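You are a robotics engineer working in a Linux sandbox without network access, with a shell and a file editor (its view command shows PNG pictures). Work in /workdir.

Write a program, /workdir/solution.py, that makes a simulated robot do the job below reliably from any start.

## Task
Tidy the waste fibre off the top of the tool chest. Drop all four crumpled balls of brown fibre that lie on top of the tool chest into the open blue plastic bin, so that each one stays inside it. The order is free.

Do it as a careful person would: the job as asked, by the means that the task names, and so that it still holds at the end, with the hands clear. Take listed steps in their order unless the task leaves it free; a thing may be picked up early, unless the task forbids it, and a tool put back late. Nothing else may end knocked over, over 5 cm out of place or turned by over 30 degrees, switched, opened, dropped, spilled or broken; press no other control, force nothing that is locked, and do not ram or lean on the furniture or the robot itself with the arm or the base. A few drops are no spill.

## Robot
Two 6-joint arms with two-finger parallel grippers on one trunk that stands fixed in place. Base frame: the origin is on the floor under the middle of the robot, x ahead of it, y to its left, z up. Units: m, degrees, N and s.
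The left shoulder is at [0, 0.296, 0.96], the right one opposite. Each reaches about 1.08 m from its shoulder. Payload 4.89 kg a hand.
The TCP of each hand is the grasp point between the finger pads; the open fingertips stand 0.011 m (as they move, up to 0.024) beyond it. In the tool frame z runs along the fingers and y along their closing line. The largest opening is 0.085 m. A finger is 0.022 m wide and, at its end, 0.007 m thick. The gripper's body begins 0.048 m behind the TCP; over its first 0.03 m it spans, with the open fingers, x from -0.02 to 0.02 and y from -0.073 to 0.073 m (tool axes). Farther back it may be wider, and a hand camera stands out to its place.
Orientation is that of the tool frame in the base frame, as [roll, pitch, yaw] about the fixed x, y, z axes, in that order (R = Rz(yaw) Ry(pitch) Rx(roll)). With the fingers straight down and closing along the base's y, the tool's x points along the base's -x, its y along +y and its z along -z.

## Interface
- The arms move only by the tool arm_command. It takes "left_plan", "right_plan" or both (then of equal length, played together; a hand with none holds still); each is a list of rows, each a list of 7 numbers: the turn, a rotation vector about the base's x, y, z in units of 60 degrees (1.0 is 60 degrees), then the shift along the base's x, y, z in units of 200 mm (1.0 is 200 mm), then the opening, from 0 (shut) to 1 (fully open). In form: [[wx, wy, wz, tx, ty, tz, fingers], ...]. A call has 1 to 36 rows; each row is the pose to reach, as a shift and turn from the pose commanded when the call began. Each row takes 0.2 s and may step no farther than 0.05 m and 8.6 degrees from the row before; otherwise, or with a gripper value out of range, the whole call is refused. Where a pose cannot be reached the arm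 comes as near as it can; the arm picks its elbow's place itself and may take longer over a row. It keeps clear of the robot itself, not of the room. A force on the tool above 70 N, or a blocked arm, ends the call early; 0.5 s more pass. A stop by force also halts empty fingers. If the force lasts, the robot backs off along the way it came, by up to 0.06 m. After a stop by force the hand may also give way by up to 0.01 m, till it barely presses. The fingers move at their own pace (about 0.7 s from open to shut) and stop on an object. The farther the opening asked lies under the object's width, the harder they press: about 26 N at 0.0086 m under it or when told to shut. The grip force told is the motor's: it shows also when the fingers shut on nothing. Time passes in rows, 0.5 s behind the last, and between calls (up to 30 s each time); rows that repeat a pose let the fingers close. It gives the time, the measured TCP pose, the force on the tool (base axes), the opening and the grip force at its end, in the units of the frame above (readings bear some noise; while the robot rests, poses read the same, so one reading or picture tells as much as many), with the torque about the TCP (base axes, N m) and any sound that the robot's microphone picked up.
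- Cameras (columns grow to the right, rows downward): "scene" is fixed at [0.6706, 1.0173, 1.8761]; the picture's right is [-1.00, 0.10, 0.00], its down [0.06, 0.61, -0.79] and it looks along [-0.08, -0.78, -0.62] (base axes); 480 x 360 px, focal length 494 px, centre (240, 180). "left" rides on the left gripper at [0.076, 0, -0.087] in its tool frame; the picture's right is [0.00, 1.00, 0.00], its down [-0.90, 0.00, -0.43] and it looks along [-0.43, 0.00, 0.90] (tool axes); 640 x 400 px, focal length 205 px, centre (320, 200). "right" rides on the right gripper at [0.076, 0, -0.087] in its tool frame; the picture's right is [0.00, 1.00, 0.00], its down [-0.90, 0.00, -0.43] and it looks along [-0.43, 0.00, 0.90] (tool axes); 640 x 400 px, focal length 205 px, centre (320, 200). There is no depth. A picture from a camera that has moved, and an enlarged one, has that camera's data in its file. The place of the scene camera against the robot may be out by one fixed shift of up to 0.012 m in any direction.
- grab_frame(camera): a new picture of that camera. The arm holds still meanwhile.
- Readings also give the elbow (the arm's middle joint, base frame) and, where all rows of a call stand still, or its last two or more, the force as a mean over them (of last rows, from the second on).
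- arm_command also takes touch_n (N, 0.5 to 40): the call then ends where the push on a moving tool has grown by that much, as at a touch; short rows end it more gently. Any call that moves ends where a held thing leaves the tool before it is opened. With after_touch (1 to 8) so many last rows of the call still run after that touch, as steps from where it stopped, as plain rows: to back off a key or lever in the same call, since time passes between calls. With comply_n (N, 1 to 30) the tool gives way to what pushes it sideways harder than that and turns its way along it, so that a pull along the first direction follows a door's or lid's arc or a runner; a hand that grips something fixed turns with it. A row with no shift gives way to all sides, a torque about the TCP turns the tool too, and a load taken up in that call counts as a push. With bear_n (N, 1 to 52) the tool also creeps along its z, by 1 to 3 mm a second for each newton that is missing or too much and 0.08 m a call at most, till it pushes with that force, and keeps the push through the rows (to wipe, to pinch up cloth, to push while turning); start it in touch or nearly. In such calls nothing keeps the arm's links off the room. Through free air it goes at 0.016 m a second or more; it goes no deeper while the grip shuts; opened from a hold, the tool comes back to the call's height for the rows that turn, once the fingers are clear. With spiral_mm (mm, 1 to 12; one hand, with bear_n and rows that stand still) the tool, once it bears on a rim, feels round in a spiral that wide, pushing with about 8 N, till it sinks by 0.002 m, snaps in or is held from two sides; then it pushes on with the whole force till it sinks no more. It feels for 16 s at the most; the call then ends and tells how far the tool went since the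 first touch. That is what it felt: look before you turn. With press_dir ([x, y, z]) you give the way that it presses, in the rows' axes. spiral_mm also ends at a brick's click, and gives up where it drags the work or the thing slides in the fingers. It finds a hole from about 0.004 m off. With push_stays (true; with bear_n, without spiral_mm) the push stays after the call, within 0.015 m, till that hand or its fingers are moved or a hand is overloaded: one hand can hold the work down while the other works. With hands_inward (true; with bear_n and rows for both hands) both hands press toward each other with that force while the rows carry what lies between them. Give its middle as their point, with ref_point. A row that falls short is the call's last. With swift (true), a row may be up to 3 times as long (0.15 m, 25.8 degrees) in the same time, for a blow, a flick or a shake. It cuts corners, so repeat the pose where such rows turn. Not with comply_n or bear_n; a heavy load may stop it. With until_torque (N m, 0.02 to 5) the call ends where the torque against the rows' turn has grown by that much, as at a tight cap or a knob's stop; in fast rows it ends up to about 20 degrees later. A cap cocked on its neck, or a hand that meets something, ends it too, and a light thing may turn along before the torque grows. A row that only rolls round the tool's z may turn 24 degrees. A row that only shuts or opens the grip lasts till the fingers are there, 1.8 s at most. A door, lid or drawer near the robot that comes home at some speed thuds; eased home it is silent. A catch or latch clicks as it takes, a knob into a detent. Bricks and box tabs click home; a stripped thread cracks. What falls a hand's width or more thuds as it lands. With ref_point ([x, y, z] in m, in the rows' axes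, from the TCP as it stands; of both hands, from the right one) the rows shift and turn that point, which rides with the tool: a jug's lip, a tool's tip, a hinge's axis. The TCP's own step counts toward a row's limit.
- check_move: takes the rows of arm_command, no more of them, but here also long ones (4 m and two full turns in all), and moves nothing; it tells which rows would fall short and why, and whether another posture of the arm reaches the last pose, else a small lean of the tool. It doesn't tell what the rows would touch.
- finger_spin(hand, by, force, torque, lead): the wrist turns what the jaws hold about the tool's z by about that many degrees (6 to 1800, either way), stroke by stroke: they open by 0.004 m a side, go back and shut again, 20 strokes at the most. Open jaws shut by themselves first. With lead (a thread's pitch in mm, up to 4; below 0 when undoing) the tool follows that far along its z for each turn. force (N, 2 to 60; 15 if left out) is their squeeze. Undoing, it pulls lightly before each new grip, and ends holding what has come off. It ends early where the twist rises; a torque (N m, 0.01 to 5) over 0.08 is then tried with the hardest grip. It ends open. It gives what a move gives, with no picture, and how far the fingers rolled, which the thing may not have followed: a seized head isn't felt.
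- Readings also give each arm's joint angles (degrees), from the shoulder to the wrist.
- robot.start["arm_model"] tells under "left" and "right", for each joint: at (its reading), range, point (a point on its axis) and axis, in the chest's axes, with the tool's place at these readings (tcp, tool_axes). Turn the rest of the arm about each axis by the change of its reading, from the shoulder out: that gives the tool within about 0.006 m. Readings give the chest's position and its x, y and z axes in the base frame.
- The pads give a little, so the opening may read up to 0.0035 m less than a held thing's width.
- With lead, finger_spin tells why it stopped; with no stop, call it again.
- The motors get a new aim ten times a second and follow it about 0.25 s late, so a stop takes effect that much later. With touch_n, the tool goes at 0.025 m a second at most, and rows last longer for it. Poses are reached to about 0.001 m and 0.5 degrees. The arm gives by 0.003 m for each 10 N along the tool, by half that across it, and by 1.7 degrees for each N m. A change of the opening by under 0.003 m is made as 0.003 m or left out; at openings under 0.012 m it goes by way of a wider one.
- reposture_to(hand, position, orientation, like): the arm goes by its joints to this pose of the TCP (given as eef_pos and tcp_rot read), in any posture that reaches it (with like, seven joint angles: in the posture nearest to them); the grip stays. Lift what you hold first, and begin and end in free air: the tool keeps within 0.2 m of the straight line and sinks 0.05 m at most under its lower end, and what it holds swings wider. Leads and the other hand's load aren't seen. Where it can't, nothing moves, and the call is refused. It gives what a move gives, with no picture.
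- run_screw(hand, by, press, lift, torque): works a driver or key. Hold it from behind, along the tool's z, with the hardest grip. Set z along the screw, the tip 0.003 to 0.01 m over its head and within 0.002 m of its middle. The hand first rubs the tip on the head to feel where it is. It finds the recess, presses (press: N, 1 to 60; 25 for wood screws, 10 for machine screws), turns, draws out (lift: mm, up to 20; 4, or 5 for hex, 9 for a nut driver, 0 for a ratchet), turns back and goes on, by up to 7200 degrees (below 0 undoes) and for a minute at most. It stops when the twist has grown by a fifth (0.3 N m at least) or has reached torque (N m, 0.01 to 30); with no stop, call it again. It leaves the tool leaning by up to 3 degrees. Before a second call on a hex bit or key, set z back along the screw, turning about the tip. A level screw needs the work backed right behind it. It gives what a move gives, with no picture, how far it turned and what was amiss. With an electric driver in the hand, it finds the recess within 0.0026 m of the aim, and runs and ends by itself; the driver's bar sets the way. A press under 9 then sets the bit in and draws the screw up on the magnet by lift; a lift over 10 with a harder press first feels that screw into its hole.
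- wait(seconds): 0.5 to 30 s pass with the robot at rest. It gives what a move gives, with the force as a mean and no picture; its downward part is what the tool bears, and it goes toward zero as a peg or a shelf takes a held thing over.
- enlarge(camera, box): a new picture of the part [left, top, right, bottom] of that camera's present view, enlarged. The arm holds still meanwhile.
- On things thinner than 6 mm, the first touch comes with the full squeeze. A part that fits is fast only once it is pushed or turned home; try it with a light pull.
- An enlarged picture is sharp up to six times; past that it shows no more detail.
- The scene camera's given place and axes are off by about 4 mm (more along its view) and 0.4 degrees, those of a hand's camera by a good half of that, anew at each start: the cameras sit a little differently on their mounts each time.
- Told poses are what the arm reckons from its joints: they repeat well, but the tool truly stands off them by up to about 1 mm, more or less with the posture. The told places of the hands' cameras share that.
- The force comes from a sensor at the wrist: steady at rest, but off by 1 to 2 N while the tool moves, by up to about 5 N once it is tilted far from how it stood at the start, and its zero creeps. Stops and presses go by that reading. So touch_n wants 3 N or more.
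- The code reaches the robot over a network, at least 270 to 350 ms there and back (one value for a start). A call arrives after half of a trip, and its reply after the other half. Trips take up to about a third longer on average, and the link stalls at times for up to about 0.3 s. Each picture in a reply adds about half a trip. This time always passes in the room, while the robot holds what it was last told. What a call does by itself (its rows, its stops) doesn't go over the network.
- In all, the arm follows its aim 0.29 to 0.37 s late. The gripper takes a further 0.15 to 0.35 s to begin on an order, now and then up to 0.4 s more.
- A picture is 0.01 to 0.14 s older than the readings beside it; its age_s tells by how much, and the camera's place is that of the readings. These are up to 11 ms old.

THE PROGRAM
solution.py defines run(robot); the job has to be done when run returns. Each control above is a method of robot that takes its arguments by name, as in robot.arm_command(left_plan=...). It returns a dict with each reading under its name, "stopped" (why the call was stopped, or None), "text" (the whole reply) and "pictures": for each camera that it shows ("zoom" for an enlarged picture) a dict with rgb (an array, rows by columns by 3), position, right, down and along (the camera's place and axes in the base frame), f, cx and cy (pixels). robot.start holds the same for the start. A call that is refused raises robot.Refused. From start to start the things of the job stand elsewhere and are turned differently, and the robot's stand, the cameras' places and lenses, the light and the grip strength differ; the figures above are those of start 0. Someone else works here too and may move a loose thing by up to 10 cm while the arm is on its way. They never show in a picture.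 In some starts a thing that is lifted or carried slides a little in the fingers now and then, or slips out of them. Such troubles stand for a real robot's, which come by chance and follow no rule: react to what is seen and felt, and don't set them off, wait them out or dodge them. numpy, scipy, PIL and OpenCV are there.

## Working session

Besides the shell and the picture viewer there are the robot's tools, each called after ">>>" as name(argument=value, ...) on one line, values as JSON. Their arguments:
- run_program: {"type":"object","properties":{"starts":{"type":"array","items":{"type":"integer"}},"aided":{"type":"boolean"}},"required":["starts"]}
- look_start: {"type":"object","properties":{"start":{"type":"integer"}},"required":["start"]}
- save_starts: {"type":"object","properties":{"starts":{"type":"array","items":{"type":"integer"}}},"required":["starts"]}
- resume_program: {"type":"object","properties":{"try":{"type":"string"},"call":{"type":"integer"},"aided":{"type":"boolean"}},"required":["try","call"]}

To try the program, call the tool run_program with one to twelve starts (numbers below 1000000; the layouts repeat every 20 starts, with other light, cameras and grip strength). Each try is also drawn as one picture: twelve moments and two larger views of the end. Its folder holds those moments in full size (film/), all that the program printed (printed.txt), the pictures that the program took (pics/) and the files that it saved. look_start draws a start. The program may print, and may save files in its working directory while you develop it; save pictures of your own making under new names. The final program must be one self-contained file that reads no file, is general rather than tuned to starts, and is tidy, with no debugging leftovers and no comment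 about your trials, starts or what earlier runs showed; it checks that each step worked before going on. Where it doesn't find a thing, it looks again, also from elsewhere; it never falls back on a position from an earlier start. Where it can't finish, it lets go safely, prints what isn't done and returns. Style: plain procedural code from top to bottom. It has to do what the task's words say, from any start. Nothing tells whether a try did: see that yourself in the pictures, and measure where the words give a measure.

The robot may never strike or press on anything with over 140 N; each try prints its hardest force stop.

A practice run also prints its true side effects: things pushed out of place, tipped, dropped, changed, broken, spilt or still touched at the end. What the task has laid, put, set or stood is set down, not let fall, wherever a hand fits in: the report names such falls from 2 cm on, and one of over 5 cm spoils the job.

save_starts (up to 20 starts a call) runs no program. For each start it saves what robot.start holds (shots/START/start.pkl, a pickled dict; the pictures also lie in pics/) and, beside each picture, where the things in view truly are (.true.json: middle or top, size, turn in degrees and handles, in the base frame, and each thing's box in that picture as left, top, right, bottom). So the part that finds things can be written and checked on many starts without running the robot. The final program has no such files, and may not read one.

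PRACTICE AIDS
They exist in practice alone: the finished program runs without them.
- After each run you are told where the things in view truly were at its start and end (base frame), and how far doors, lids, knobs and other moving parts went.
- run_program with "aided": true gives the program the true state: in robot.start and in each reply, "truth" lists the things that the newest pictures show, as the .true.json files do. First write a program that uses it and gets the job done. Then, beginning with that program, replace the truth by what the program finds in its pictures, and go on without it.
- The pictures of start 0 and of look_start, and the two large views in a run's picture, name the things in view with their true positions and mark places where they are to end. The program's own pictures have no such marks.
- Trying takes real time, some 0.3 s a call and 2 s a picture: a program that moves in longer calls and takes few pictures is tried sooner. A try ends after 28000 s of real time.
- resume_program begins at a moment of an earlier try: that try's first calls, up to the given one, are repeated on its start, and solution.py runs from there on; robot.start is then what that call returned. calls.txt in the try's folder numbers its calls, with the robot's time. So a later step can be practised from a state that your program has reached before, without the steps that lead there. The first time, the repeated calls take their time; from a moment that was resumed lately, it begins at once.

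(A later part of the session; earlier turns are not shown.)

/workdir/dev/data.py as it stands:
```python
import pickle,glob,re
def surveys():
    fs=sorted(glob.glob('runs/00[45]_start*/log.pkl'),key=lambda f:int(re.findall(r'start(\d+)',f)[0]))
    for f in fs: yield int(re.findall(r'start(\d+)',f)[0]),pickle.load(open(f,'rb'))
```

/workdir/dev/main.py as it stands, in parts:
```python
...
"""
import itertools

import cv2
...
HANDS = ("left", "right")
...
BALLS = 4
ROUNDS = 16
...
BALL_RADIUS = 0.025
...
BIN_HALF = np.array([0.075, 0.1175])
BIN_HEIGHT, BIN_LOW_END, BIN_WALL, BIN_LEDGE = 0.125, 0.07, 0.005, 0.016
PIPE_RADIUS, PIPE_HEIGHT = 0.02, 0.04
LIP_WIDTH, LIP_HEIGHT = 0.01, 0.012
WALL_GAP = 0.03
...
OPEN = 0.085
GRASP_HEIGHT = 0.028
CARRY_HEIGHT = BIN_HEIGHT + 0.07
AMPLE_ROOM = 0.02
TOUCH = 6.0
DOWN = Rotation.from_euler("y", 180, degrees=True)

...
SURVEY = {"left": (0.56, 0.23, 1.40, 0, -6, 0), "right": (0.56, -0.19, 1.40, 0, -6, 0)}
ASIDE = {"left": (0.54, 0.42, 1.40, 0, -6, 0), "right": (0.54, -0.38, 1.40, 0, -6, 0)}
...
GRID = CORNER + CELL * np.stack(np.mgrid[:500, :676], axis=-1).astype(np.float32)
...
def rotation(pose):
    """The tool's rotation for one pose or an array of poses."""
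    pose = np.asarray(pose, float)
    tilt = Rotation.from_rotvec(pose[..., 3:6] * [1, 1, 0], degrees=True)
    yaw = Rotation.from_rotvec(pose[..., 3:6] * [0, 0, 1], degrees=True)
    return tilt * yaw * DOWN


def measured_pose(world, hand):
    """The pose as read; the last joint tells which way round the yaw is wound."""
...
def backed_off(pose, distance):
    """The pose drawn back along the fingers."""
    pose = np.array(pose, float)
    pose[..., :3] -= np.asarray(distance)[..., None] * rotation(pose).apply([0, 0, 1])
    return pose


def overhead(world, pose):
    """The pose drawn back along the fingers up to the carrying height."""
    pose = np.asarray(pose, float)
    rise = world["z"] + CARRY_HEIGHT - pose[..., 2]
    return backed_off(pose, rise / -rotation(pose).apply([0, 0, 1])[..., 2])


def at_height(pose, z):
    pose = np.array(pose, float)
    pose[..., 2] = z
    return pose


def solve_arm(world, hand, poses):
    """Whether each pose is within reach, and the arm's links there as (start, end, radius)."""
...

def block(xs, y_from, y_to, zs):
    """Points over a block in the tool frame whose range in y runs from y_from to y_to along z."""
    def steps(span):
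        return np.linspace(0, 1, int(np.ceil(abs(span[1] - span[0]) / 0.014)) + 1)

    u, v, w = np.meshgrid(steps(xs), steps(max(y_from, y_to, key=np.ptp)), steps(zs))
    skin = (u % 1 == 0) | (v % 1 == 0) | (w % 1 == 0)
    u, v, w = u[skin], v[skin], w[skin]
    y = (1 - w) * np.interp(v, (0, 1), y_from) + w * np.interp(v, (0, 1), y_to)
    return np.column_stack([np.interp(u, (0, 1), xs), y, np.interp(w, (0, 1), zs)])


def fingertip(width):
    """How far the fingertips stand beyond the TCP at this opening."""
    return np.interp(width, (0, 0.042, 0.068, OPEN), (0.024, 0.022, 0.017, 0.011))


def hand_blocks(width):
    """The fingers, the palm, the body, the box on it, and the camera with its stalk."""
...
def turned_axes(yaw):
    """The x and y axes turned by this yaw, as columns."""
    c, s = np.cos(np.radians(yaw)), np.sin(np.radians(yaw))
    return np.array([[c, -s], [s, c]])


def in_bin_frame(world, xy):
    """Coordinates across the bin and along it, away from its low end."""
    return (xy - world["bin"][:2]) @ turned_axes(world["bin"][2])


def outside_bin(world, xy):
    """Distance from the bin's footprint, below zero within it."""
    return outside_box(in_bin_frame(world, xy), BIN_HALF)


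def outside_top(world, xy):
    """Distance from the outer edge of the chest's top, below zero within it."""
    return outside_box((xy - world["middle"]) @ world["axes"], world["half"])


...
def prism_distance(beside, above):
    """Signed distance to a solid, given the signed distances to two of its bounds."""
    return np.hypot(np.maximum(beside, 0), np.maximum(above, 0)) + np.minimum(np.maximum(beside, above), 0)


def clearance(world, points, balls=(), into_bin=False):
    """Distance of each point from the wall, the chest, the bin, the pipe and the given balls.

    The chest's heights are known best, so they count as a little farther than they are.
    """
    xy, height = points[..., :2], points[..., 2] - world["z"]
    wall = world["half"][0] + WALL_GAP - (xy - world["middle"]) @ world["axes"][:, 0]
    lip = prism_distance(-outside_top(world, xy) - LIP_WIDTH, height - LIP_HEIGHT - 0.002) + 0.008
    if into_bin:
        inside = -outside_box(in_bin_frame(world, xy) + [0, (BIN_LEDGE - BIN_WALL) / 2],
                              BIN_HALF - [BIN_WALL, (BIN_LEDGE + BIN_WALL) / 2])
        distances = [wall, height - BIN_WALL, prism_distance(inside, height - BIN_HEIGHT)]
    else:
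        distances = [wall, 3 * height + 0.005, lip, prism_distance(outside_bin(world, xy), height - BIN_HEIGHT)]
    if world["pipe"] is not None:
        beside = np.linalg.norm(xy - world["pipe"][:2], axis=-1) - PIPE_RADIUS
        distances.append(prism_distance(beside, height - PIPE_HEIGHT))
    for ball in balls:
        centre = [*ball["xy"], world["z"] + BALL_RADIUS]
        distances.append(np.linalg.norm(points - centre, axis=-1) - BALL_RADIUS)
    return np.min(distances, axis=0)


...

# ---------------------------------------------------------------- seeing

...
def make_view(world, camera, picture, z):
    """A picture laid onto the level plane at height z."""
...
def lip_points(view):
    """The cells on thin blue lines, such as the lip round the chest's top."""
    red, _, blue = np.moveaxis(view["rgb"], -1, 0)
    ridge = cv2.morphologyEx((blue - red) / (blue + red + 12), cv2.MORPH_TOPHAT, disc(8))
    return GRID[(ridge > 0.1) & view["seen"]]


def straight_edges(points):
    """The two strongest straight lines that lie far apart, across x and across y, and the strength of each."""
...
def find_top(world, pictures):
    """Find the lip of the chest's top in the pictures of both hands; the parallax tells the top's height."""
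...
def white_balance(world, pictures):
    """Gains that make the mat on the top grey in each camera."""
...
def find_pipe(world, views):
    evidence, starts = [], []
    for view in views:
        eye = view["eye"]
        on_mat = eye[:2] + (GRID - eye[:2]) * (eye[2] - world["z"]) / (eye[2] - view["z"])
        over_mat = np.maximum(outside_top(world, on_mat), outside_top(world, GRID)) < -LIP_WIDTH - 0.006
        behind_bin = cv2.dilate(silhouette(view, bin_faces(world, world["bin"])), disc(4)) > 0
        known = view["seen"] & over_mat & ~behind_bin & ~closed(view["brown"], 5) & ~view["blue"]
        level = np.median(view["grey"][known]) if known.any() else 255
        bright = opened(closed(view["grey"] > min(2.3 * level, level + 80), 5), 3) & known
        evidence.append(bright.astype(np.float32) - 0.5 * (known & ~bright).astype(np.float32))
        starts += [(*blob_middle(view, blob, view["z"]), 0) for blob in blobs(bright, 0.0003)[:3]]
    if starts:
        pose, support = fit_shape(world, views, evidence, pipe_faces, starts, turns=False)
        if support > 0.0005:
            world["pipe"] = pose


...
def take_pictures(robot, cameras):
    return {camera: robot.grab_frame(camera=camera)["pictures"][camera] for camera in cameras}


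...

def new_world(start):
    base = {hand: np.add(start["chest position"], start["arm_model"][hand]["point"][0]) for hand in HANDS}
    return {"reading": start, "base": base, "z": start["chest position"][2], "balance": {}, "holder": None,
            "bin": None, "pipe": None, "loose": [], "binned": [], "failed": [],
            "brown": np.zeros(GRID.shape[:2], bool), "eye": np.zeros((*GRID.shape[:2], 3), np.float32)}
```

```bash
cd /workdir; python3 - <<'E'
s=open('dev/main.py').read()
s=s.replace('(ridge > 0.1)','(ridge > 0.07)')
s=s.replace('LIP_WIDTH, LIP_HEIGHT = 0.01, 0.012','LIP_HALF, LIP_HEIGHT = 0.005, 0.012').replace('- LIP_WIDTH, height','- LIP_HALF, height').replace('< -LIP_WIDTH - 0.006','< -LIP_HALF - 0.008')
s=s.replace('''Distance from the outer edge of the chest's top, below zero within it.''','''Distance from the middle of the lip round the chest's top, below zero within it.''')
a=s.index('def clearance('); b=s.index('# ---------------------------------------------------------------- seeing')
s=s[:a]+'''def wall_distance(world, points):
    return world["half"][0] + WALL_GAP - (points[..., :2] - world["middle"]) @ world["axes"][:, 0]


def clearance(world, points, balls=()):
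    """Distance of each point from the wall, the chest, the bin, the pipe and the given balls.

    The chest is known best and can't be knocked over, so it counts as a little farther than it is.
    """
    xy, height = points[..., :2], points[..., 2] - world["z"]
    distances = [wall_distance(world, points), 3 * height + 0.005,
                 prism_distance(-outside_top(world, xy) - LIP_HALF, height - LIP_HEIGHT) + 0.006,
                 prism_distance(outside_bin(world, xy), height - BIN_HEIGHT)]
    if world["pipe"] is not None:
        beside = np.linalg.norm(xy - world["pipe"][:2], axis=-1) - PIPE_RADIUS
        distances.append(prism_distance(beside, height - PIPE_HEIGHT))
    for ball in balls:
        centre = [*ball["xy"], world["z"] + BALL_RADIUS]
        distances.append(np.linalg.norm(points - centre, axis=-1) - BALL_RADIUS)
    return np.min(distances, axis=0)


def placed(poses, tool_points):
    """Points of the tool in the base frame, for each pose."""
    poses = np.atleast_2d(poses)
    return poses[:, None, :3] + tool_points @ rotation(poses).as_matrix().transpose(0, 2, 1)


def arm_room(world, hand, poses):
    """The least clearance of the wrist and the forearm over these poses."""
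    return min(clearance(world, np.linspace(start, end, 10)).min() - radius - 0.005
               for start, end, radius in solve_arm(world, hand, poses)[1][:4])


def room(world, hand, poses, width, balls=()):
    """The least clearance of the hand and the arm over these poses."""
    points = placed(poses, np.vstack(hand_blocks(width)))
    return min(clearance(world, points, balls).min(), arm_room(world, hand, poses))


'''+s[b:]
s=s.replace('def block(xs, y_from, y_to, zs):','@functools.cache\ndef block(xs, y_from, y_to, zs):').replace('import itertools\n','import functools\nimport itertools\n')
a=s.index('def new_world(')
s=s[:a]+'''def look(robot, world, cameras=(*HANDS, "scene")):
    update(world, take_pictures(robot, cameras))


def nearest_ball(world, xy, within):
    near = [ball for ball in world["loose"] if np.linalg.norm(ball["xy"] - xy) < within]
    return min(near, key=lambda ball: np.linalg.norm(ball["xy"] - xy), default=None)


# ---------------------------------------------------------------- planning

def attitudes():
    """Tilts and yaws to choose from; the fingers may lean far away from the robot but little toward it."""
    tilts = [(0, 0)] + [(tilt * np.cos(way), tilt * np.sin(way))
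                        for tilt in (8, 16, 24, 32, 40) for way in np.radians(np.arange(0, 360, 30))]
    return np.array([(*tilt, yaw) for tilt in tilts if tilt[1] < 20 for yaw in range(-195, 196, 15)], float)


def attitude_cost(world, hand, poses):
    """An upright hand that needn't turn far is best."""
    change = poses[:, -3:] - measured_pose(world, hand)[3:]
    tilt = np.hypot(poses[:, -3], poses[:, -2])
    return 0.15 * tilt + 0.04 * np.hypot(change[:, 0], change[:, 1]) + 0.015 * np.abs(change[:, 2])


def with_position(position, turns):
    return np.column_stack([np.broadcast_to(position, turns.shape), turns])


def ball_width(ball, poses):
    """The ball's width along the line on which the fingers close, less the loose fibres."""
    line = rotation(poses).apply([0, 1, 0])[..., :2]
    width = 4 * np.sqrt(((line @ ball["spread"]) * line).sum(axis=-1) / (line ** 2).sum(axis=-1)) - 0.008
    return np.clip(width, 0.04, 0.066)


def grasp_room(world, grasp, ball):
    """The least clearance on the way in, and with the fingers shut on the ball."""
    others = [other for other in world["loose"] if other is not ball]
    way_in = backed_off(np.tile(grasp["pose"], (5, 1)), [0, 0.025, 0.055, 0.1, 0.16])
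    return min(room(world, grasp["hand"], way_in, grasp["opening"], others),
               room(world, grasp["hand"], grasp["pose"], 0.045, others))


def plan_grasp(world, ball, hands=HANDS):
    """The hand, pose and opening that take this ball with the most room at the least cost, or None."""
    options = []
    for hand, opening, back in itertools.product(hands, (OPEN, 0.07), (0, 0.008)):
        poses = with_position([*ball["xy"], world["z"] + GRASP_HEIGHT], attitudes())
        poses = backed_off(poses, np.full(len(poses), back))
        poses = poses[solve_arm(world, hand, poses)[0] & solve_arm(world, hand, overhead(world, poses))[0]]
        if not len(poses):
            continue
        width = ball_width(ball, poses)
        far = max(np.linalg.norm(xy - world["base"][hand][:2]) for xy in (ball["xy"], world["bin"][:2]))
        costs = (attitude_cost(world, hand, poses) + 250 * width + 500 * back + 100 * (OPEN - opening)
                 + 1000 * np.maximum(width + 0.024 - opening, 0) + 100 * max(far - 0.8, 0)
                 + 10 * np.linalg.norm(ball["xy"] - world["base"][hand][:2]))
        for failed in world["failed"]:
            if np.linalg.norm(failed[:2] - ball["xy"]) < 0.03:
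                costs += 12 * np.exp(-(((poses[:, 3:] - failed[3:]) / [15, 15, 35]) ** 2).sum(axis=1))
        options += [{"hand": hand, "pose": pose, "opening": opening, "cost": cost} for pose, cost in zip(poses, costs)]
    best = None
    for grasp in sorted(options, key=lambda grasp: grasp["cost"]):
        if best and grasp["cost"] >= best["cost"]:
            break
        if room(world, grasp["hand"], grasp["pose"], grasp["opening"]) < (best["room"] if best else 0):
            continue
        grasp["room"] = grasp_room(world, grasp, ball)
        grasp["cost"] += 40 * max(1 - grasp["room"] / AMPLE_ROOM, 0) ** 2
        if grasp["room"] > 0 and (not best or grasp["cost"] < best["cost"]):
            best = grasp
    return best


def plan_release(world, hand, opening):
    """The pose, as low in the bin as the hand fits and clear of the balls there, at which to let go, or None."""
    margin = 0.012
    inner = BIN_HALF - [BIN_WALL, (BIN_LEDGE + BIN_WALL) / 2]
    shift = np.array([0, (BIN_WALL - BIN_LEDGE) / 2])
    turns = attitudes()
    turns = turns[np.abs(turns[:, 2] - measured_pose(world, hand)[5]) < 140]
    tool = placed(with_position(0, turns), np.vstack(hand_blocks(opening))[::2]).astype(np.float32)
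    flat = tool[..., :2] @ turned_axes(world["bin"][2]).astype(np.float32)
    binned = [in_bin_frame(world, ball["xy"]) - shift for ball in world["binned"]]
    options = []
    for spot in itertools.product((-0.026, 0, 0.026), np.linspace(-0.06, 0.06, 7)):
        spot = np.array(spot)
        over_wall = (np.abs(flat + spot.astype(np.float32)) > inner - margin).any(axis=2)
        floor = np.where(over_wall, BIN_HEIGHT, BIN_WALL)
        for other in binned:
            over_ball = ((flat + (spot - other).astype(np.float32)) ** 2).sum(axis=2) < 0.032 ** 2
            floor = np.maximum(floor, over_ball * (2 * BALL_RADIUS))
        overlap = max([0] + [1 - np.linalg.norm(spot - other) / 0.06 for other in binned])
        height = (floor + margin - tool[..., 2]).max(axis=1)
        height = np.maximum(height, BIN_WALL + GRASP_HEIGHT + margin + 0.05 * np.sqrt(overlap))
        xy = world["bin"][:2] + turned_axes(world["bin"][2]) @ (spot + shift)
        poses = at_height(with_position([*xy, 0], turns), world["z"] + height)
        costs = (attitude_cost(world, hand, poses) + 200 * height + overlap * (20 - 200 * min(spot[1], 0))
                 - 20 * spot[1] - 20 * abs(spot[0]) + 5 * np.linalg.norm(xy - measured_pose(world, hand)[:2]))
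        above = at_height(poses, world["z"] + CARRY_HEIGHT)
        fine = solve_arm(world, hand, poses)[0] & solve_arm(world, hand, above)[0]
        options += zip(costs[fine], poses[fine])
    for _, pose in sorted(options, key=lambda option: option[0]):
        points = placed(pose, np.vstack(hand_blocks(opening)))
        if min(wall_distance(world, points).min(), arm_room(world, hand, pose)) > margin:
            return pose
    return None


def plan_look(world, xy):
    """A hand and a pose that have its camera look down on this place, or None."""
    hand = min(HANDS, key=lambda hand: np.linalg.norm(xy - world["base"][hand][:2]))
    poses = with_position([*xy, world["z"] + 0.34], attitudes())
    poses[:, :3] -= rotation(poses).apply(CAMERA)
    nadir = rotation(poses).inv().apply([0, 0, -1])
    fine = (-0.5 < nadir[:, 0]) & (nadir[:, 0] < 0.15) & solve_arm(world, hand, poses)[0]
    for pose in poses[fine][np.argsort(attitude_cost(world, hand, poses)[fine])]:
        if wall_distance(world, placed(pose, np.vstack(hand_blocks(OPEN)))).min() > 2 * AMPLE_ROOM:
            return hand, pose
    return None


# ---------------------------------------------------------------- moving

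def command(robot, world, rows, **options):
    """Send rows, given for each hand without the opening; True if nothing stopped them."""
    plans = {hand + "_plan": [[*map(float, row), world["opening"][hand] / OPEN] for row in hand_rows]
             for hand, hand_rows in rows.items()}
    world["reading"] = robot.arm_command(**plans, **options)
    return not world["reading"]["stopped"]


def move(robot, world, goals, step=0.04, **options):
    """Take the hands straight to their goals, starting and ending softly; True if they got there."""
    change = np.array([np.subtract(goal, measured_pose(world, hand)) for hand, goal in goals.items()])
    distance = np.linalg.norm(change[:, :3], axis=1).max()
    angle = (np.hypot(change[:, 3], change[:, 4]) + np.abs(change[:, 5])).max()
    length = max(distance / step, angle / 8, 0.1)
    for calls_left in range(int(np.ceil(length / 18)), 0, -1):
        count = int(np.ceil(1.5 * min(length, 18))) + 1
        share = np.linspace(0, 1, count + 1)[1:]
        share = share ** 2 * (3 - 2 * share) / calls_left
        rows = {}
        for hand, goal in goals.items():
            start = measured_pose(world, hand)
            poses = start + np.outer(share, goal - start)
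            turns = (rotation(poses) * rotation(start).inv()).as_rotvec(degrees=True)
            rows[hand] = np.column_stack([turns / 60, (poses[:, :3] - start[:3]) / 0.2])
        if not command(robot, world, rows, **options):
            return False
    errors = np.array([np.subtract(goal, measured_pose(world, hand)) for hand, goal in goals.items()])
    return np.abs(errors[:, :3]).max() < 0.006 and np.abs(errors[:, 3:]).max() < 4


def set_grip(robot, world, hand, opening):
    """Open or shut the fingers and return their width."""
    world["opening"][hand] = opening
    command(robot, world, {hand: np.zeros((3, 6))})
    return world["reading"][hand + "_grip_width"]


def travel(robot, world, hand, goal, step=0.04):
    """Move one hand above everything on the top; it turns only where it is well clear of the wall."""
    start = measured_pose(world, hand)
    way = [goal]
    if wall_distance(world, placed(np.linspace(start, goal, 12), np.vstack(hand_blocks(OPEN)))).min() < AMPLE_ROOM:
        way = [start.copy(), np.array(goal), goal]
        for pose in way[:2]:
            pose[0] -= max(0.15 - wall_distance(world, pose), 0)
    return all(move(robot, world, {hand: pose}, step) for pose in way)


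def make_way(robot, world, hand):
    """Send the other hand aside, from where it still sees the top."""
    other, = set(HANDS) - {hand}
    return move(robot, world, {other: ASIDE[other]})


def withdraw(robot, world, hand):
    """Draw a hand back along its fingers, up to the carrying height."""
    pose = measured_pose(world, hand)
    if pose[2] < world["z"] + CARRY_HEIGHT - 0.01:
        return move(robot, world, {hand: overhead(world, pose)}, step=0.025)
    return True


def go_home(robot, world):
    """Both hands open and up at the survey poses."""
    for hand in HANDS:
        if measured_pose(world, hand)[2] < SURVEY[hand][2] - 0.01:
            withdraw(robot, world, hand)
            world["opening"][hand] = OPEN
            travel(robot, world, hand, SURVEY[hand])
    return move(robot, world, SURVEY)


# ---------------------------------------------------------------- the steps of the job

def find_chest(robot, world):
    """Find the chest's top, from farther back or farther ahead if need be; True if it was found."""
    for shift in ((0, 0, 0), (-0.07, 0, 0.02), (0.05, 0, -0.03), (0, 0.05, 0), (0, -0.05, 0)):
        move(robot, world, {hand: np.add(SURVEY[hand], (*shift, 0, 0, 0)) for hand in HANDS})
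        pictures = take_pictures(robot, (*HANDS, "scene"))
        for _ in range(2):
            height = find_top(world, pictures)
            if height is None:
                break
            world["z"] = height
        else:
            white_balance(world, pictures)
            return True
    return False


def survey(robot, world):
    """Look over the whole top afresh, and behind and into the bin if some of the balls aren't seen."""
    go_home(robot, world)
    world["brown"][:] = False
    pictures = take_pictures(robot, (*HANDS, "scene"))
    find_top(world, pictures)
    update(world, pictures)
    places = [world["middle"] + world["axes"] @ (world["half"] * share)
              for share in ((0.6, 0.6), (0.6, -0.6), (0.6, 0), (-0.6, 0))]
    if world["bin"] is not None:
        places.insert(0, world["bin"][:2])
    for xy in places:
        if world["loose"] or len(world["binned"]) >= BALLS:
            break
        plan = plan_look(world, xy)
        if plan:
            hand, pose = plan
            make_way(robot, world, hand)
            travel(robot, world, hand, pose)
            look(robot, world)
            go_home(robot, world)


def feel_height(robot, world):
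    """Touch a free place on the top lightly with the shut fingertips, to know its height exactly."""
    spots = GRID[::15, ::15].reshape(-1, 2)
    spots = spots[outside_top(world, spots) < -0.06]
    options = []
    for hand in HANDS:
        poses = with_position([0, 0, world["z"] + fingertip(0) + 0.03], np.zeros((len(spots), 3)))
        poses[:, :2] = spots
        gaps = clearance(world, placed(poses, np.vstack(hand_blocks(0))), world["loose"]).min(axis=1)
        near = np.linalg.norm(spots - world["base"][hand][:2], axis=1)
        fine = (gaps > AMPLE_ROOM) & solve_arm(world, hand, overhead(world, poses))[0]
        options += [(cost, hand, pose) for cost, pose in zip((0.1 * near - gaps)[fine], poses[fine])]
    if not options:
        return False
    _, hand, pose = min(options, key=lambda option: option[0])
    world["opening"][hand] = 0.0
    if not (make_way(robot, world, hand) and travel(robot, world, hand, overhead(world, pose))):
        return False
    look(robot, world)
    felt = False
    if room(world, hand, pose, 0, world["loose"]) > AMPLE_ROOM / 2 and move(robot, world, {hand: pose}, touch_n=TOUCH):
        command(robot, world, {hand: np.outer(np.arange(1, 26), [0, 0, 0, 0, 0, -0.002 / 0.2])}, touch_n=TOUCH)
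        height = measured_pose(world, hand)[2] - fingertip(0)
        felt = bool(world["reading"]["stopped"]) and abs(height - world["z"]) < 0.018
        if felt:
            world["z"] = height
    withdraw(robot, world, hand)
    return felt


def holds_ball(world, hand):
    return world["reading"][hand + "_grip_width"] > 0.012


def line_up(robot, world, grasp, ball):
    """Bring the open hand over the ball until a new look changes the plan no more; None if it can't."""
    hand = grasp["hand"]
    for _ in range(4):
        world["opening"][hand] = grasp["opening"]
        if not travel(robot, world, hand, overhead(world, grasp["pose"])):
            world["failed"].append(grasp["pose"])
            return None
        look(robot, world)
        aim, ball = ball["xy"], nearest_ball(world, ball["xy"], 0.13)
        if ball is None:
            return None
        kept = dict(grasp, pose=grasp["pose"] + [*(ball["xy"] - aim), 0, 0, 0, 0])
        grasp = plan_grasp(world, ball, [hand])
        if grasp is None:
            return None
        same_way = np.abs(grasp["pose"] - kept["pose"])[3:].max() < 20
        if np.linalg.norm(ball["xy"] - aim) < 0.015 and same_way:
            return grasp, ball
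    return grasp, ball


def reach_in(robot, world, grasp, ball):
    """Lower the fingers round the ball in two stages, looking after each; True if it lies between them."""
    hand = grasp["hand"]
    world["opening"][hand] = grasp["opening"]
    if not travel(robot, world, hand, overhead(world, grasp["pose"])):
        return False
    if not move(robot, world, {hand: backed_off(grasp["pose"], 0.065)}, step=0.02, touch_n=TOUCH):
        return False
    look(robot, world, HANDS)
    aim, ball = ball["xy"], nearest_ball(world, ball["xy"], 0.015)
    if ball is None:
        return False
    grasp["pose"][:2] += ball["xy"] - aim
    if grasp_room(world, grasp, ball) < min(grasp["room"], 0.01) - 0.006:
        return False
    if not move(robot, world, {hand: backed_off(grasp["pose"], 0.055)}, step=0.02, touch_n=TOUCH):
        return False
    if not move(robot, world, {hand: grasp["pose"]}, step=0.008, touch_n=TOUCH):
        return False
    look(robot, world, [hand])
    return nearest_ball(world, ball["xy"], 0.015) is not None


def pick(robot, world, grasp, ball):
    """Take a ball and lift it to the carrying height; True if the hand holds it there."""
    hand = grasp["hand"]
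    lined_up = make_way(robot, world, hand) and line_up(robot, world, grasp, ball)
    if not lined_up:
        return False
    grasp, ball = lined_up
    if reach_in(robot, world, grasp, ball) and 0.012 < set_grip(robot, world, hand, 0.0) < grasp["opening"] - 0.003:
        world["brown"][np.linalg.norm(GRID - ball["xy"], axis=2) < 0.045] = False
        world["holder"] = hand
        withdraw(robot, world, hand)
        return holds_ball(world, hand)
    world["failed"].append(grasp["pose"])
    set_grip(robot, world, hand, grasp["opening"])
    return False


def drop(robot, world, hand):
    """Carry the ball to the bin, lower it in and let go; True if it was let go inside the bin."""
    other, = set(HANDS) - {hand}
    for _ in range(6):
        opening = min(world["reading"][hand + "_grip_width"] + 0.022, OPEN)
        pose = plan_release(world, hand, opening)
        if pose is None:
            return False
        above = at_height(pose, world["z"] + CARRY_HEIGHT)
        arrived = travel(robot, world, hand, above, step=0.03)
        if not holds_ball(world, hand):
            return False
        planned_for = world["bin"]
        look(robot, world)
        if not arrived or bin_shift(planned_for, world["bin"]) > 0.007:
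            continue
        move(robot, world, {hand: pose}, step=0.01, touch_n=TOUCH)
        look(robot, world, [other])
        here = measured_pose(world, hand)
        inside = outside_bin(world, here[:2]) < -BALL_RADIUS and here[2] < max(pose[2] + 0.01, world["z"] + BIN_HEIGHT)
        if inside:
            set_grip(robot, world, hand, opening)
            world["holder"] = None
        move(robot, world, {hand: at_height(here, above[2])}, step=0.025)
        if inside or not holds_ball(world, hand):
            return inside
    return False


def bin_shift(before, after):
    """How far the bin's ends have moved."""
    turn = (after[2] - before[2] + 90) % 180 - 90
    return np.linalg.norm(after[:2] - before[:2]) + np.radians(abs(turn)) * BIN_HALF[1]


def tidy(robot, world):
    """Do the job; returns what is left undone, or None."""
    if not find_chest(robot, world):
        return "the top of the tool chest was not found"
    survey(robot, world)
    if world["bin"] is None:
        return "the bin was not found"
    for _ in range(2):
        if feel_height(robot, world):
            break
        survey(robot, world)
    for _ in range(ROUNDS):
        survey(robot, world)
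        plans = [(plan_grasp(world, ball), ball) for ball in world["loose"]]
        plans = [plan for plan in plans if plan[0]]
        if not plans:
            break
        grasp, ball = min(plans, key=lambda plan: plan[0]["cost"])
        if pick(robot, world, grasp, ball):
            drop(robot, world, grasp["hand"])
        world["holder"] = None
    if world["loose"]:
        return f"{len(world['loose'])} of the balls still lie outside the bin"
    if len(world["binned"]) < BALLS:
        return f"no ball is left on the top, but only {len(world['binned'])} are seen in the bin"
    return None


def new_world(start):
    base = {hand: np.add(start["chest position"], start["arm_model"][hand]["point"][0]) for hand in HANDS}
    return {"reading": start, "base": base, "opening": dict.fromkeys(HANDS, OPEN), "holder": None,
            "z": start["chest position"][2], "balance": {},
            "bin": None, "pipe": None, "loose": [], "binned": [], "failed": [],
            "brown": np.zeros(GRID.shape[:2], bool), "eye": np.zeros((*GRID.shape[:2], 3), np.float32)}


def run(robot):
    world = new_world(robot.start)
    undone = tidy(robot, world)
    print(f"Not done: {undone}." if undone else "Done: all four balls are in the bin.")
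'''
s=s.replace('DOWN = Rotation','CAMERA = (0.076, 0, -0.087)\nDOWN = Rotation')
open('dev/main.py','w').write(s)
E
cat > dev/tail.py <<'E'


# ======== development logging (not part of the final program)
import copy, pickle, time, traceback
np.set_printoptions(precision=3, suppress=True, linewidth=200)
LOG = []
TRUTH = {}


class Spy:
    def __init__(self, robot):
        self.r = robot; self.start = robot.start; self.Refused = robot.Refused
    def __getattr__(self, name):
        f = getattr(self.r, name)
        def g(**kw):
            out = f(**kw)
            if name == 'grab_frame' and 'truth' in out:
                TRUTH[kw['camera']] = out['truth']
            if name == 'arm_command':
                hs = [h for h in HANDS if h + '_plan' in kw]
                notes = [l for l in out['text'].split('\n') if 'reach' in l or 'short' in l or 'sound' in l or 'stop' in l]
                print('   cmd t=%.1f' % out['t'], *[f"{h[0]} {measured_pose({'reading': out}, h)} w={out[h + '_grip_width']} F={out[h + '_force']}" for h in hs], out['stopped'] or '', notes or '')
            return out
        return g


_update = update
def update(world, pictures):
    before = {k: copy.deepcopy(v) for k, v in world.items() if k not in ('brown', 'eye')}
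    t = time.process_time()
    _update(world, pictures)
    truth = {(x['name'], tuple(x['centre'])): x for c in pictures for x in TRUTH.get(c, [])}
    truth = list(truth.values())
    LOG.append(dict(world=before, pics={c: dict(p, rgb=np.array(p['rgb'])) for c, p in pictures.items()}, truth=truth))
    tb = [x for x in truth if x['name'] == 'parts bin']
    balls = np.array([x['centre'][:2] for x in truth if 'clump' in x['name']]).reshape(-1, 2)
    def err(b):
        return (1000 * (b['xy'] - balls[np.linalg.norm(balls - b['xy'], axis=1).argmin()])).round().astype(int) if len(balls) else ''
    e = ''
    if tb and world['bin'] is not None:
        e = f"err {(1000 * (world['bin'][:2] - tb[0]['centre'][:2])).round()} {(world['bin'][2] - tb[0]['yaw'] + 180) % 360 - 180:.1f}"
    print(f" look#{len(LOG) - 1}", ''.join(c[0] for c in pictures), 'bin', world['bin'], e, 'pipe', None if world['pipe'] is None else world['pipe'][:2],
          'loose', *[f"{b['xy']}{err(b)}a{b['area'] * 1e4:.0f}" for b in world['loose']], 'binned', *[f"{err(b)}a{b['area'] * 1e4:.0f}" for b in world['binned']], '%.1fs' % (time.process_time() - t))


def traced(name, show=lambda out: out):
    f = globals()[name]
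    def g(*a, **k):
        t = time.process_time()
        out = f(*a, **k)
        print(name, '->', show(out), '%.1fs' % (time.process_time() - t))
        return out
    globals()[name] = g

for _n in ('plan_grasp', 'plan_release', 'plan_look', 'find_top', 'feel_height', 'reach_in', 'pick', 'drop'):
    traced(_n)
_run = run
def run(robot):
    try:
        _run(Spy(robot))
    finally:
        pickle.dump(LOG, open('log.pkl', 'wb'))
E
cat > dev/t2.py <<'E'
import numpy as np,cv2,sys,time
sys.path.insert(0,'dev')
from data import surveys
import main as S
np.set_printoptions(precision=3,suppress=True,linewidth=200)
for s,L in surveys():
    if s>19: break
    w=S.new_world(L['start']); w['reading']=L['state']; w['z']=0.96
    if not S.find_top(w,L['pics']):
        w.update(axes=np.eye(2),half=np.array([.224,.335]))
        vs=[S.make_view(w,h,L['pics'][h],0.96) for h in S.HANDS]
        e=np.mean([S.straight_edges(S.lip_points(v))[0] for v in vs],0)
        w['middle']=np.array([0.635,e[1].mean()])
    S.white_balance(w,L['pics']); S.update(w,L['pics'])
    print(s,'bin',w['bin'])
    for b in w['loose']:
        t=time.time(); g=S.plan_grasp(w,b); print('   ',b['xy'],g and (g['hand'],g['pose'],g['opening'],round(g['room'],3),round(g['cost'],1)),'%.1fs'%(time.time()-t))
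    for h in S.HANDS:
        t=time.time(); print('    release',h,S.plan_release(w,h,0.07),'%.1fs'%(time.time()-t))
E
python3 dev/t2.py 2>&1 | sed 's/np.float64//g; s/array//g'
```

```text
0 bin [  0.632  -0.003 279.   ]
    [0.644 0.176] ('left', ([  0.644,   0.176,   0.988,   0.   ,   0.   , -60.   ]), 0.085, (0.025), (22.7)) 0.1s
    [ 0.811 -0.197] ('right', ([  0.811,  -0.197,   0.988,   0.   ,   0.   , -15.   ]), 0.085, (0.021), (23.6)) 0.1s
    [0.659 0.314] ('left', ([ 0.659,  0.314,  0.988,  0.   ,  0.   , 75.   ]), 0.085, (0.018), (22.5)) 0.2s
    [ 0.588 -0.245] ('right', ([  0.588,  -0.245,   0.988,   0.   ,   0.   , -60.   ]), 0.085, (0.025), (19.9)) 0.1s
    release left [  0.643   0.025   1.006   8.      0.    -75.   ] 0.4s
    release right [ 0.651 -0.027  1.005 -8.     0.    90.   ] 0.4s
1 bin [  0.816   0.008 269.5  ]
    [ 0.873 -0.115] ('right', ([  0.871,  -0.118,   0.995,  20.785, -12.   ,  75.   ]), 0.085, (0.023), (42.0)) 0.4s
    [0.667 0.147] ('left', ([ 0.667,  0.147,  0.988,  0.   ,  0.   , 75.   ]), 0.085, (0.021), (30.8)) 0.2s
    [ 0.805 -0.245] ('right', ([ 0.805, -0.245,  0.988,  0.   ,  0.   , 15.   ]), 0.085, (0.022), (28.5)) 0.1s
    [0.629 0.247] ('left', ([  0.629,   0.247,   0.988,   0.   ,   0.   , -15.   ]), 0.085, (0.025), (24.2)) 0.1s
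    release left [  0.81   -0.018   1.011  -8.    -13.856  90.   ] 0.4s
    release right [   0.851    0.034    1.007   12.     -20.785 -105.   ] 0.4s
2 bin [  0.758   0.019 200.   ]
    [ 0.705 -0.198] ('right', ([ 0.705, -0.198,  0.988,  0.   ,  0.   , 15.   ]), 0.085, (0.019), (25.3)) 0.1s
    [0.532 0.243] ('left', ([0.532, 0.243, 0.988, 0.   , 0.   , 0.   ]), 0.085, (0.025), (19.8)) 0.1s
    [ 0.526 -0.229] ('right', ([  0.526,  -0.229,   0.988,   6.928,   4.   , -75.   ]), 0.085, (0.016), (25.8)) 0.6s
    [0.616 0.227] ('left', ([ 0.616,  0.227,  0.988,  0.   ,  0.   , 30.   ]), 0.085, (0.025), (20.1)) 0.1s
    release left [ 0.731  0.015  1.013  0.     0.    15.   ] 0.4s
    release right [ 0.731  0.015  1.019  8.     0.    15.   ] 0.4s
3 bin [  0.649   0.058 276.5  ]
    [0.504 0.254] ('left', ([ 0.504,  0.254,  0.988,  0.   ,  0.   , 60.   ]), 0.085, (0.019), (20.6)) 0.2s
    [ 0.597 -0.235] ('right', ([  0.597,  -0.235,   0.988,   0.   ,   0.   , -60.   ]), 0.085, (0.025), (20.2)) 0.1s
    [ 0.647 -0.111] ('right', ([ 0.647, -0.111,  0.988,  0.   ,  0.   ,  0.   ]), 0.085, (0.017), (20.7)) 0.1s
    [0.61  0.251] ('left', ([  0.61 ,   0.251,   0.988,   0.   ,   0.   , -60.   ]), 0.085, (0.022), (19.9)) 0.2s
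    release left [  0.661   0.086   1.006   8.      0.    -75.   ] 0.4s
    release right [ 0.667  0.034  1.005 -8.     0.    90.   ] 0.4s
4 bin [ 0.766 -0.042  0.5  ]
    [ 0.628 -0.316] ('right', ([ 0.628, -0.316,  0.988,  0.   ,  0.   , 75.   ]), 0.085, (0.025), (22.5)) 0.1s
    [0.501 0.186] ('right', ([  0.501,   0.186,   0.988,   0.   ,   0.   , -75.   ]), 0.085, (0.025), (22.4)) 0.1s
    [ 0.565 -0.049] ('right', ([ 0.565, -0.049,  0.988,  0.   ,  0.   ,  0.   ]), 0.085, (0.025), (19.2)) 0.1s
    [0.666 0.196] ('left', ([0.666, 0.196, 0.988, 0.   , 0.   , 0.   ]), 0.085, (0.025), (22.9)) 0.1s
    release left [ 0.74  -0.027  1.023 -6.928 -4.     0.   ] 0.4s
    release right [ 0.74  -0.027  1.013  0.     0.     0.   ] 0.4s
5 bin [  0.68    0.027 290.   ]
    [0.849 0.302] ('left', ([  0.849,   0.302,   0.988,  -4.   ,  -6.928, -30.   ]), 0.085, (0.021), (24.7)) 0.1s
    [ 0.798 -0.163] ('right', ([ 0.798, -0.163,  0.988,  0.   ,  0.   ,  0.   ]), 0.085, (0.025), (22.6)) 0.1s
    [ 0.649 -0.226] ('right', ([ 0.649, -0.226,  0.988,  0.   ,  0.   , 75.   ]), 0.085, (0.02), (24.8)) 0.5s
    [0.552 0.214] ('left', ([0.552, 0.214, 0.988, 0.   , 0.   , 0.   ]), 0.085, (0.025), (18.6)) 0.2s
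    release left [  0.685   0.056   1.005   6.928   4.    -60.   ] 0.3s
    release right [  0.685   0.056   1.005   6.928   4.    -60.   ] 0.3s
6 bin [  0.611   0.018 111.   ]
    [0.641 0.194] ('left', ([   0.641,    0.194,    0.988,    0.   ,    0.   , -105.   ]), 0.085, (0.024), (22.5)) 0.1s
    [ 0.518 -0.147] ('right', ([ 0.518, -0.147,  0.988,  4.   , -6.928, 30.   ]), 0.085, (0.016), (23.8)) 0.3s
    [ 0.569 -0.23 ] ('right', ([  0.569,  -0.228,   0.996, -16.   ,   0.   ,   0.   ]), 0.085, (0.016), (27.9)) 1.5s
    [0.492 0.235] ('left', ([0.492, 0.235, 0.988, 0.   , 0.   , 0.   ]), 0.085, (0.02), (19.0)) 0.2s
    release left [  0.588   0.037   1.005   6.928   4.    -60.   ] 0.4s
    release right [  0.607  -0.012   1.013   0.      0.    -60.   ] 0.4s
7 bin [  0.663   0.005 203.   ]
    [0.495 0.229] ('left', ([  0.495,   0.229,   0.988,   0.   ,   0.   , -75.   ]), 0.085, (0.025), (19.5)) 0.1s
    [ 0.634 -0.206] ('right', ([ 0.634, -0.206,  0.988,  0.   ,  0.   , 90.   ]), 0.085, (0.019), (21.2)) 0.1s
    [ 0.507 -0.183] ('right', ([  0.507,  -0.183,   0.988,   0.   ,   0.   , -60.   ]), 0.085, (0.025), (19.6)) 0.1s
    [0.621 0.217] ('left', ([ 0.621,  0.217,  0.988,  0.   ,  0.   , 60.   ]), 0.085, (0.023), (19.5)) 0.1s
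    release left [ 0.693  0.002  1.013  0.     0.    15.   ] 0.3s
    release right [ 0.645 -0.018  1.013  0.     0.    15.   ] 0.3s
8 bin [ 0.742  0.076 92.5  ]
    [ 0.865 -0.113] ('right', ([  0.865,  -0.113,   0.988,  -0.   , -16.   ,   0.   ]), 0.085, (0.018), (32.4)) 0.2s
    [0.665 0.323] ('left', ([ 0.665,  0.323,  0.988,  0.   ,  0.   , 30.   ]), 0.085, (0.025), (20.7)) 0.1s
    [ 0.503 -0.122] ('left', ([ 0.503, -0.122,  0.988,  0.   ,  0.   ,  0.   ]), 0.085, (0.025), (20.5)) 0.1s
    [0.505 0.37 ] ('left', ([ 0.505,  0.367,  0.996, 16.   ,  0.   ,  0.   ]), 0.085, (0.018), (24.8)) 2.0s
    release left [  0.726   0.101   1.006   8.      0.    -75.   ] 0.4s
    release right [  0.746   0.102   1.005  13.856  -8.    -90.   ] 0.4s
9 bin [  0.55   0.07 244.5 ]
    [0.54  0.255] ('left', ([  0.54 ,   0.255,   0.988,   0.   ,   0.   , -75.   ]), 0.085, (0.025), (20.3)) 0.1s
    [ 0.628 -0.246] ('right', ([  0.628,  -0.246,   0.988,   0.   ,   0.   , -60.   ]), 0.085, (0.025), (21.2)) 0.1s
    [ 0.538 -0.132] ('right', ([ 0.538, -0.132,  0.988,  0.   ,  0.   , 15.   ]), 0.085, (0.025), (20.9)) 0.1s
    [0.76  0.167] ('left', ([ 0.76 ,  0.167,  0.988,  0.   ,  0.   , 15.   ]), 0.085, (0.018), (22.2)) 0.1s
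    release left [ 0.574  0.087  1.013  0.     0.    60.   ] 0.3s
    release right [ 0.552  0.04   1.005 -6.928  4.    60.   ] 0.3s
10 bin [  0.746   0.02  172.5  ]
    [ 0.827 -0.236] ('right', ([  0.827,  -0.236,   0.988,  -6.928,  -4.   , -60.   ]), 0.085, (0.021), (26.4)) 0.2s
    [0.582 0.236] ('left', ([  0.582,   0.236,   0.988,   0.   ,   0.   , -15.   ]), 0.085, (0.025), (19.9)) 0.1s
    [ 0.584 -0.075] ('left', ([  0.584,  -0.075,   0.988,  -4.   ,  -6.928, -30.   ]), 0.085, (0.021), (22.4)) 0.2s
    [0.559 0.051] ('left', ([ 0.559,  0.051,  0.988,  0.   ,  0.   , 15.   ]), 0.085, (0.019), (21.1)) 0.2s
    release left [0.718 0.009 1.013 0.    0.    0.   ] 0.4s
    release right [0.718 0.009 1.013 0.    0.    0.   ] 0.4s
11 bin [ 0.666  0.073 93.   ]
    [ 0.902 -0.074] ('right', ([  0.902,  -0.074,   0.988,  -0.   , -16.   ,   0.   ]), 0.085, (0.018), (36.4)) 0.1s
    [0.646 0.333] ('left', ([  0.646,   0.333,   0.988,   0.   ,   0.   , -60.   ]), 0.085, (0.025), (20.5)) 0.1s
    [ 0.707 -0.064] ('right', ([ 0.707, -0.064,  0.988,  8.   ,  0.   , 75.   ]), 0.085, (0.018), (25.6)) 0.3s
    [0.846 0.233] ('left', ([ 0.846,  0.233,  0.988, -0.   , -8.   ,  0.   ]), 0.085, (0.021), (22.8)) 0.1s
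    release left [  0.65    0.098   1.006   8.      0.    -75.   ] 0.4s
    release right [ 0.653  0.046  1.005 -8.     0.    90.   ] 0.4s
12 bin [  0.675   0.155 204.   ]
    [0.617 0.351] ('left', ([  0.617,   0.351,   0.988,   0.   ,   0.   , -75.   ]), 0.085, (0.025), (20.4)) 0.1s
    [0.859 0.218] ('left', ([  0.859,   0.218,   0.988,  -4.   ,  -6.928, -30.   ]), 0.085, (0.021), (24.7)) 0.1s
    [ 0.595 -0.076] ('left', ([  0.595,  -0.076,   0.988,   0.   ,   0.   , -45.   ]), 0.085, (0.025), (21.6)) 0.1s
    [ 0.53  -0.166] ('left', ([ 0.53 , -0.166,  0.988,  0.   ,  0.   ,  0.   ]), 0.085, (0.025), (21.2)) 0.1s
    release left [ 0.657  0.132  1.013  0.     0.    15.   ] 0.3s
    release right [ 0.672  0.16   1.02  16.     0.     0.   ] 0.3s
13 bin [  0.704  -0.034 108.   ]
    [ 0.823 -0.285] ('right', ([ 0.823, -0.285,  0.988,  0.   ,  0.   , 15.   ]), 0.085, (0.025), (22.9)) 0.1s
    [0.695 0.203] ('left', ([ 0.695,  0.203,  0.988,  0.   ,  0.   , 45.   ]), 0.085, (0.021), (21.8)) 0.1s
    [ 0.541 -0.268] ('right', ([ 0.541, -0.268,  0.988,  0.   ,  0.   ,  0.   ]), 0.085, (0.025), (19.2)) 0.1s
    [0.871 0.134] ('left', ([  0.871,   0.134,   0.988,  -0.   , -16.   ,   0.   ]), 0.085, (0.018), (29.7)) 0.1s
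    release left [  0.682  -0.013   1.006   8.      0.    -75.   ] 0.4s
    release right [  0.682  -0.013   1.005   6.928   4.    -60.   ] 0.4s
14 bin [  0.593   0.029 -11.5  ]
    [ 0.755 -0.148] ('right', ([ 0.755, -0.148,  0.988,  0.   ,  0.   , 60.   ]), 0.085, (0.025), (23.1)) 0.2s
    [0.493 0.27 ] ('left', ([  0.493,   0.27 ,   0.988,   0.   ,   0.   , -60.   ]), 0.085, (0.025), (18.8)) 0.1s
    [ 0.576 -0.285] ('right', ([ 0.576, -0.285,  0.988,  0.   ,  0.   , 90.   ]), 0.085, (0.023), (22.4)) 0.5s
    [0.622 0.277] ('left', ([0.622, 0.277, 0.988, 0.   , 0.   , 0.   ]), 0.085, (0.025), (18.8)) 0.1s
    release left [0.57  0.049 1.005 0.    8.    0.   ] 0.4s
    release right [0.57  0.049 1.005 0.    8.    0.   ] 0.4s
15 bin [  0.737  -0.038 104.   ]
    [ 0.846 -0.197] ('right', ([ 0.846, -0.197,  0.988,  4.   , -6.928, 30.   ]), 0.085, (0.021), (26.0)) 0.1s
    [0.55  0.266] ('left', ([ 0.55 ,  0.264,  0.996, 16.   ,  0.   , 15.   ]), 0.085, (0.018), (28.3)) 0.8s
    [0.663 0.209] ('left', ([0.663, 0.209, 0.988, 0.   , 0.   , 0.   ]), 0.085, (0.025), (21.5)) 0.1s
    [ 0.489 -0.048] ('right', ([ 0.489, -0.048,  0.988,  0.   ,  0.   ,  0.   ]), 0.085, (0.017), (25.8)) 1.2s
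    release left [  0.736  -0.011   1.013   4.     -6.928 -75.   ] 0.4s
    release right [ 0.729 -0.066  1.005 -8.     0.    90.   ] 0.4s
16 bin [  0.589   0.023 291.5  ]
    [ 0.722 -0.182] ('right', ([ 0.722, -0.182,  0.988,  0.   ,  0.   , 15.   ]), 0.085, (0.025), (22.2)) 0.1s
    [ 0.628 -0.173] ('right', ([  0.628,  -0.173,   0.988,   0.   ,   0.   , -45.   ]), 0.085, (0.025), (22.0)) 0.1s
    [0.516 0.229] ('left', ([ 0.516,  0.229,  0.988,  0.   ,  0.   , 45.   ]), 0.085, (0.025), (19.4)) 0.1s
    [0.608 0.251] ('left', ([  0.608,   0.251,   0.988,   0.   ,   0.   , -15.   ]), 0.085, (0.025), (19.1)) 0.1s
    release left [  0.593   0.052   1.005   6.928   4.    -60.   ] 0.4s
    release right [  0.612   0.004   1.013   0.      0.    -60.   ] 0.4s
17 bin [  0.627   0.174 290.5  ]
    [ 0.842 -0.204] ('right', ([  0.842,  -0.204,   0.988,  -4.   ,  -6.928, -30.   ]), 0.085, (0.021), (27.2)) 0.2s
    [0.826 0.318] ('left', ([  0.826,   0.318,   0.988,   0.   ,   0.   , -90.   ]), 0.085, (0.025), (26.1)) 0.5s
    [ 0.499 -0.003] ('left', ([ 0.499, -0.003,  0.988,  0.   ,  0.   ,  0.   ]), 0.085, (0.02), (28.1)) 1.5s
    [ 0.584 -0.267] ('right', ([  0.584,  -0.267,   0.988,   0.   ,   0.   , -75.   ]), 0.085, (0.025), (21.8)) 0.1s
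    release left [  0.632   0.203   1.005   6.928   4.    -60.   ] 0.4s
    release right [  0.613   0.14    1.013   0.      0.    -60.   ] 0.4s
18 bin [  0.588  -0.087 267.   ]
    [ 0.782 -0.226] ('right', ([  0.782,  -0.226,   0.988,   0.   ,   0.   , -60.   ]), 0.085, (0.02), (23.1)) 0.1s
    [0.637 0.112] ('left', ([  0.637,   0.112,   0.988,   0.   ,   0.   , -30.   ]), 0.085, (0.025), (20.1)) 0.1s
    [ 0.533 -0.213] ('right', ([ 0.533, -0.213,  0.988, 16.   ,  0.   , 90.   ]), 0.085, (0.017), (25.6)) 0.8s
    [0.53  0.045] ('left', ([  0.53 ,   0.045,   0.988, -16.   ,   0.   , -90.   ]), 0.07, (0.018), (23.4)) 1.3s
    release left [  0.604  -0.062   1.005   8.      0.    -90.   ] 0.4s
    release right [ 0.601 -0.114  1.006 -8.     0.    75.   ] 0.3s
19 bin [  0.769   0.054 181.   ]
    [ 0.697 -0.263] ('right', ([  0.697,  -0.263,   0.988,   0.   ,   0.   , -60.   ]), 0.085, (0.019), (27.2)) 0.1s
    [0.596 0.208] ('left', ([  0.596,   0.208,   0.988,   0.   ,   0.   , -75.   ]), 0.085, (0.025), (20.5)) 0.1s
    [ 0.558 -0.162] ('left', ([  0.558,  -0.162,   0.988,   0.   ,   0.   , -15.   ]), 0.085, (0.021), (22.0)) 0.1s
    [0.613 0.29 ] ('left', ([ 0.613,  0.29 ,  0.988,  0.   ,  0.   , 45.   ]), 0.085, (0.025), (19.1)) 0.1s
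    release left [0.743 0.039 1.013 0.    0.    0.   ] 0.4s
    release right [ 0.743  0.039  1.023  6.928 -4.     0.   ] 0.4s
```

```bash
cd /workdir; sed -i 's/+ 10 \* np.linalg.norm(ball\["xy"\] - world\["base"\]\[hand\]\[:2\]))/+ 30 * np.linalg.norm(ball["xy"] - world["base"][hand][:2]))/' dev/main.py; grep -n "30 \* np.linalg" dev/main.py; cat dev/main.py dev/tail.py > solution.py
```

```text
574:                 + 30 * np.linalg.norm(ball["xy"] - world["base"][hand][:2]))
```

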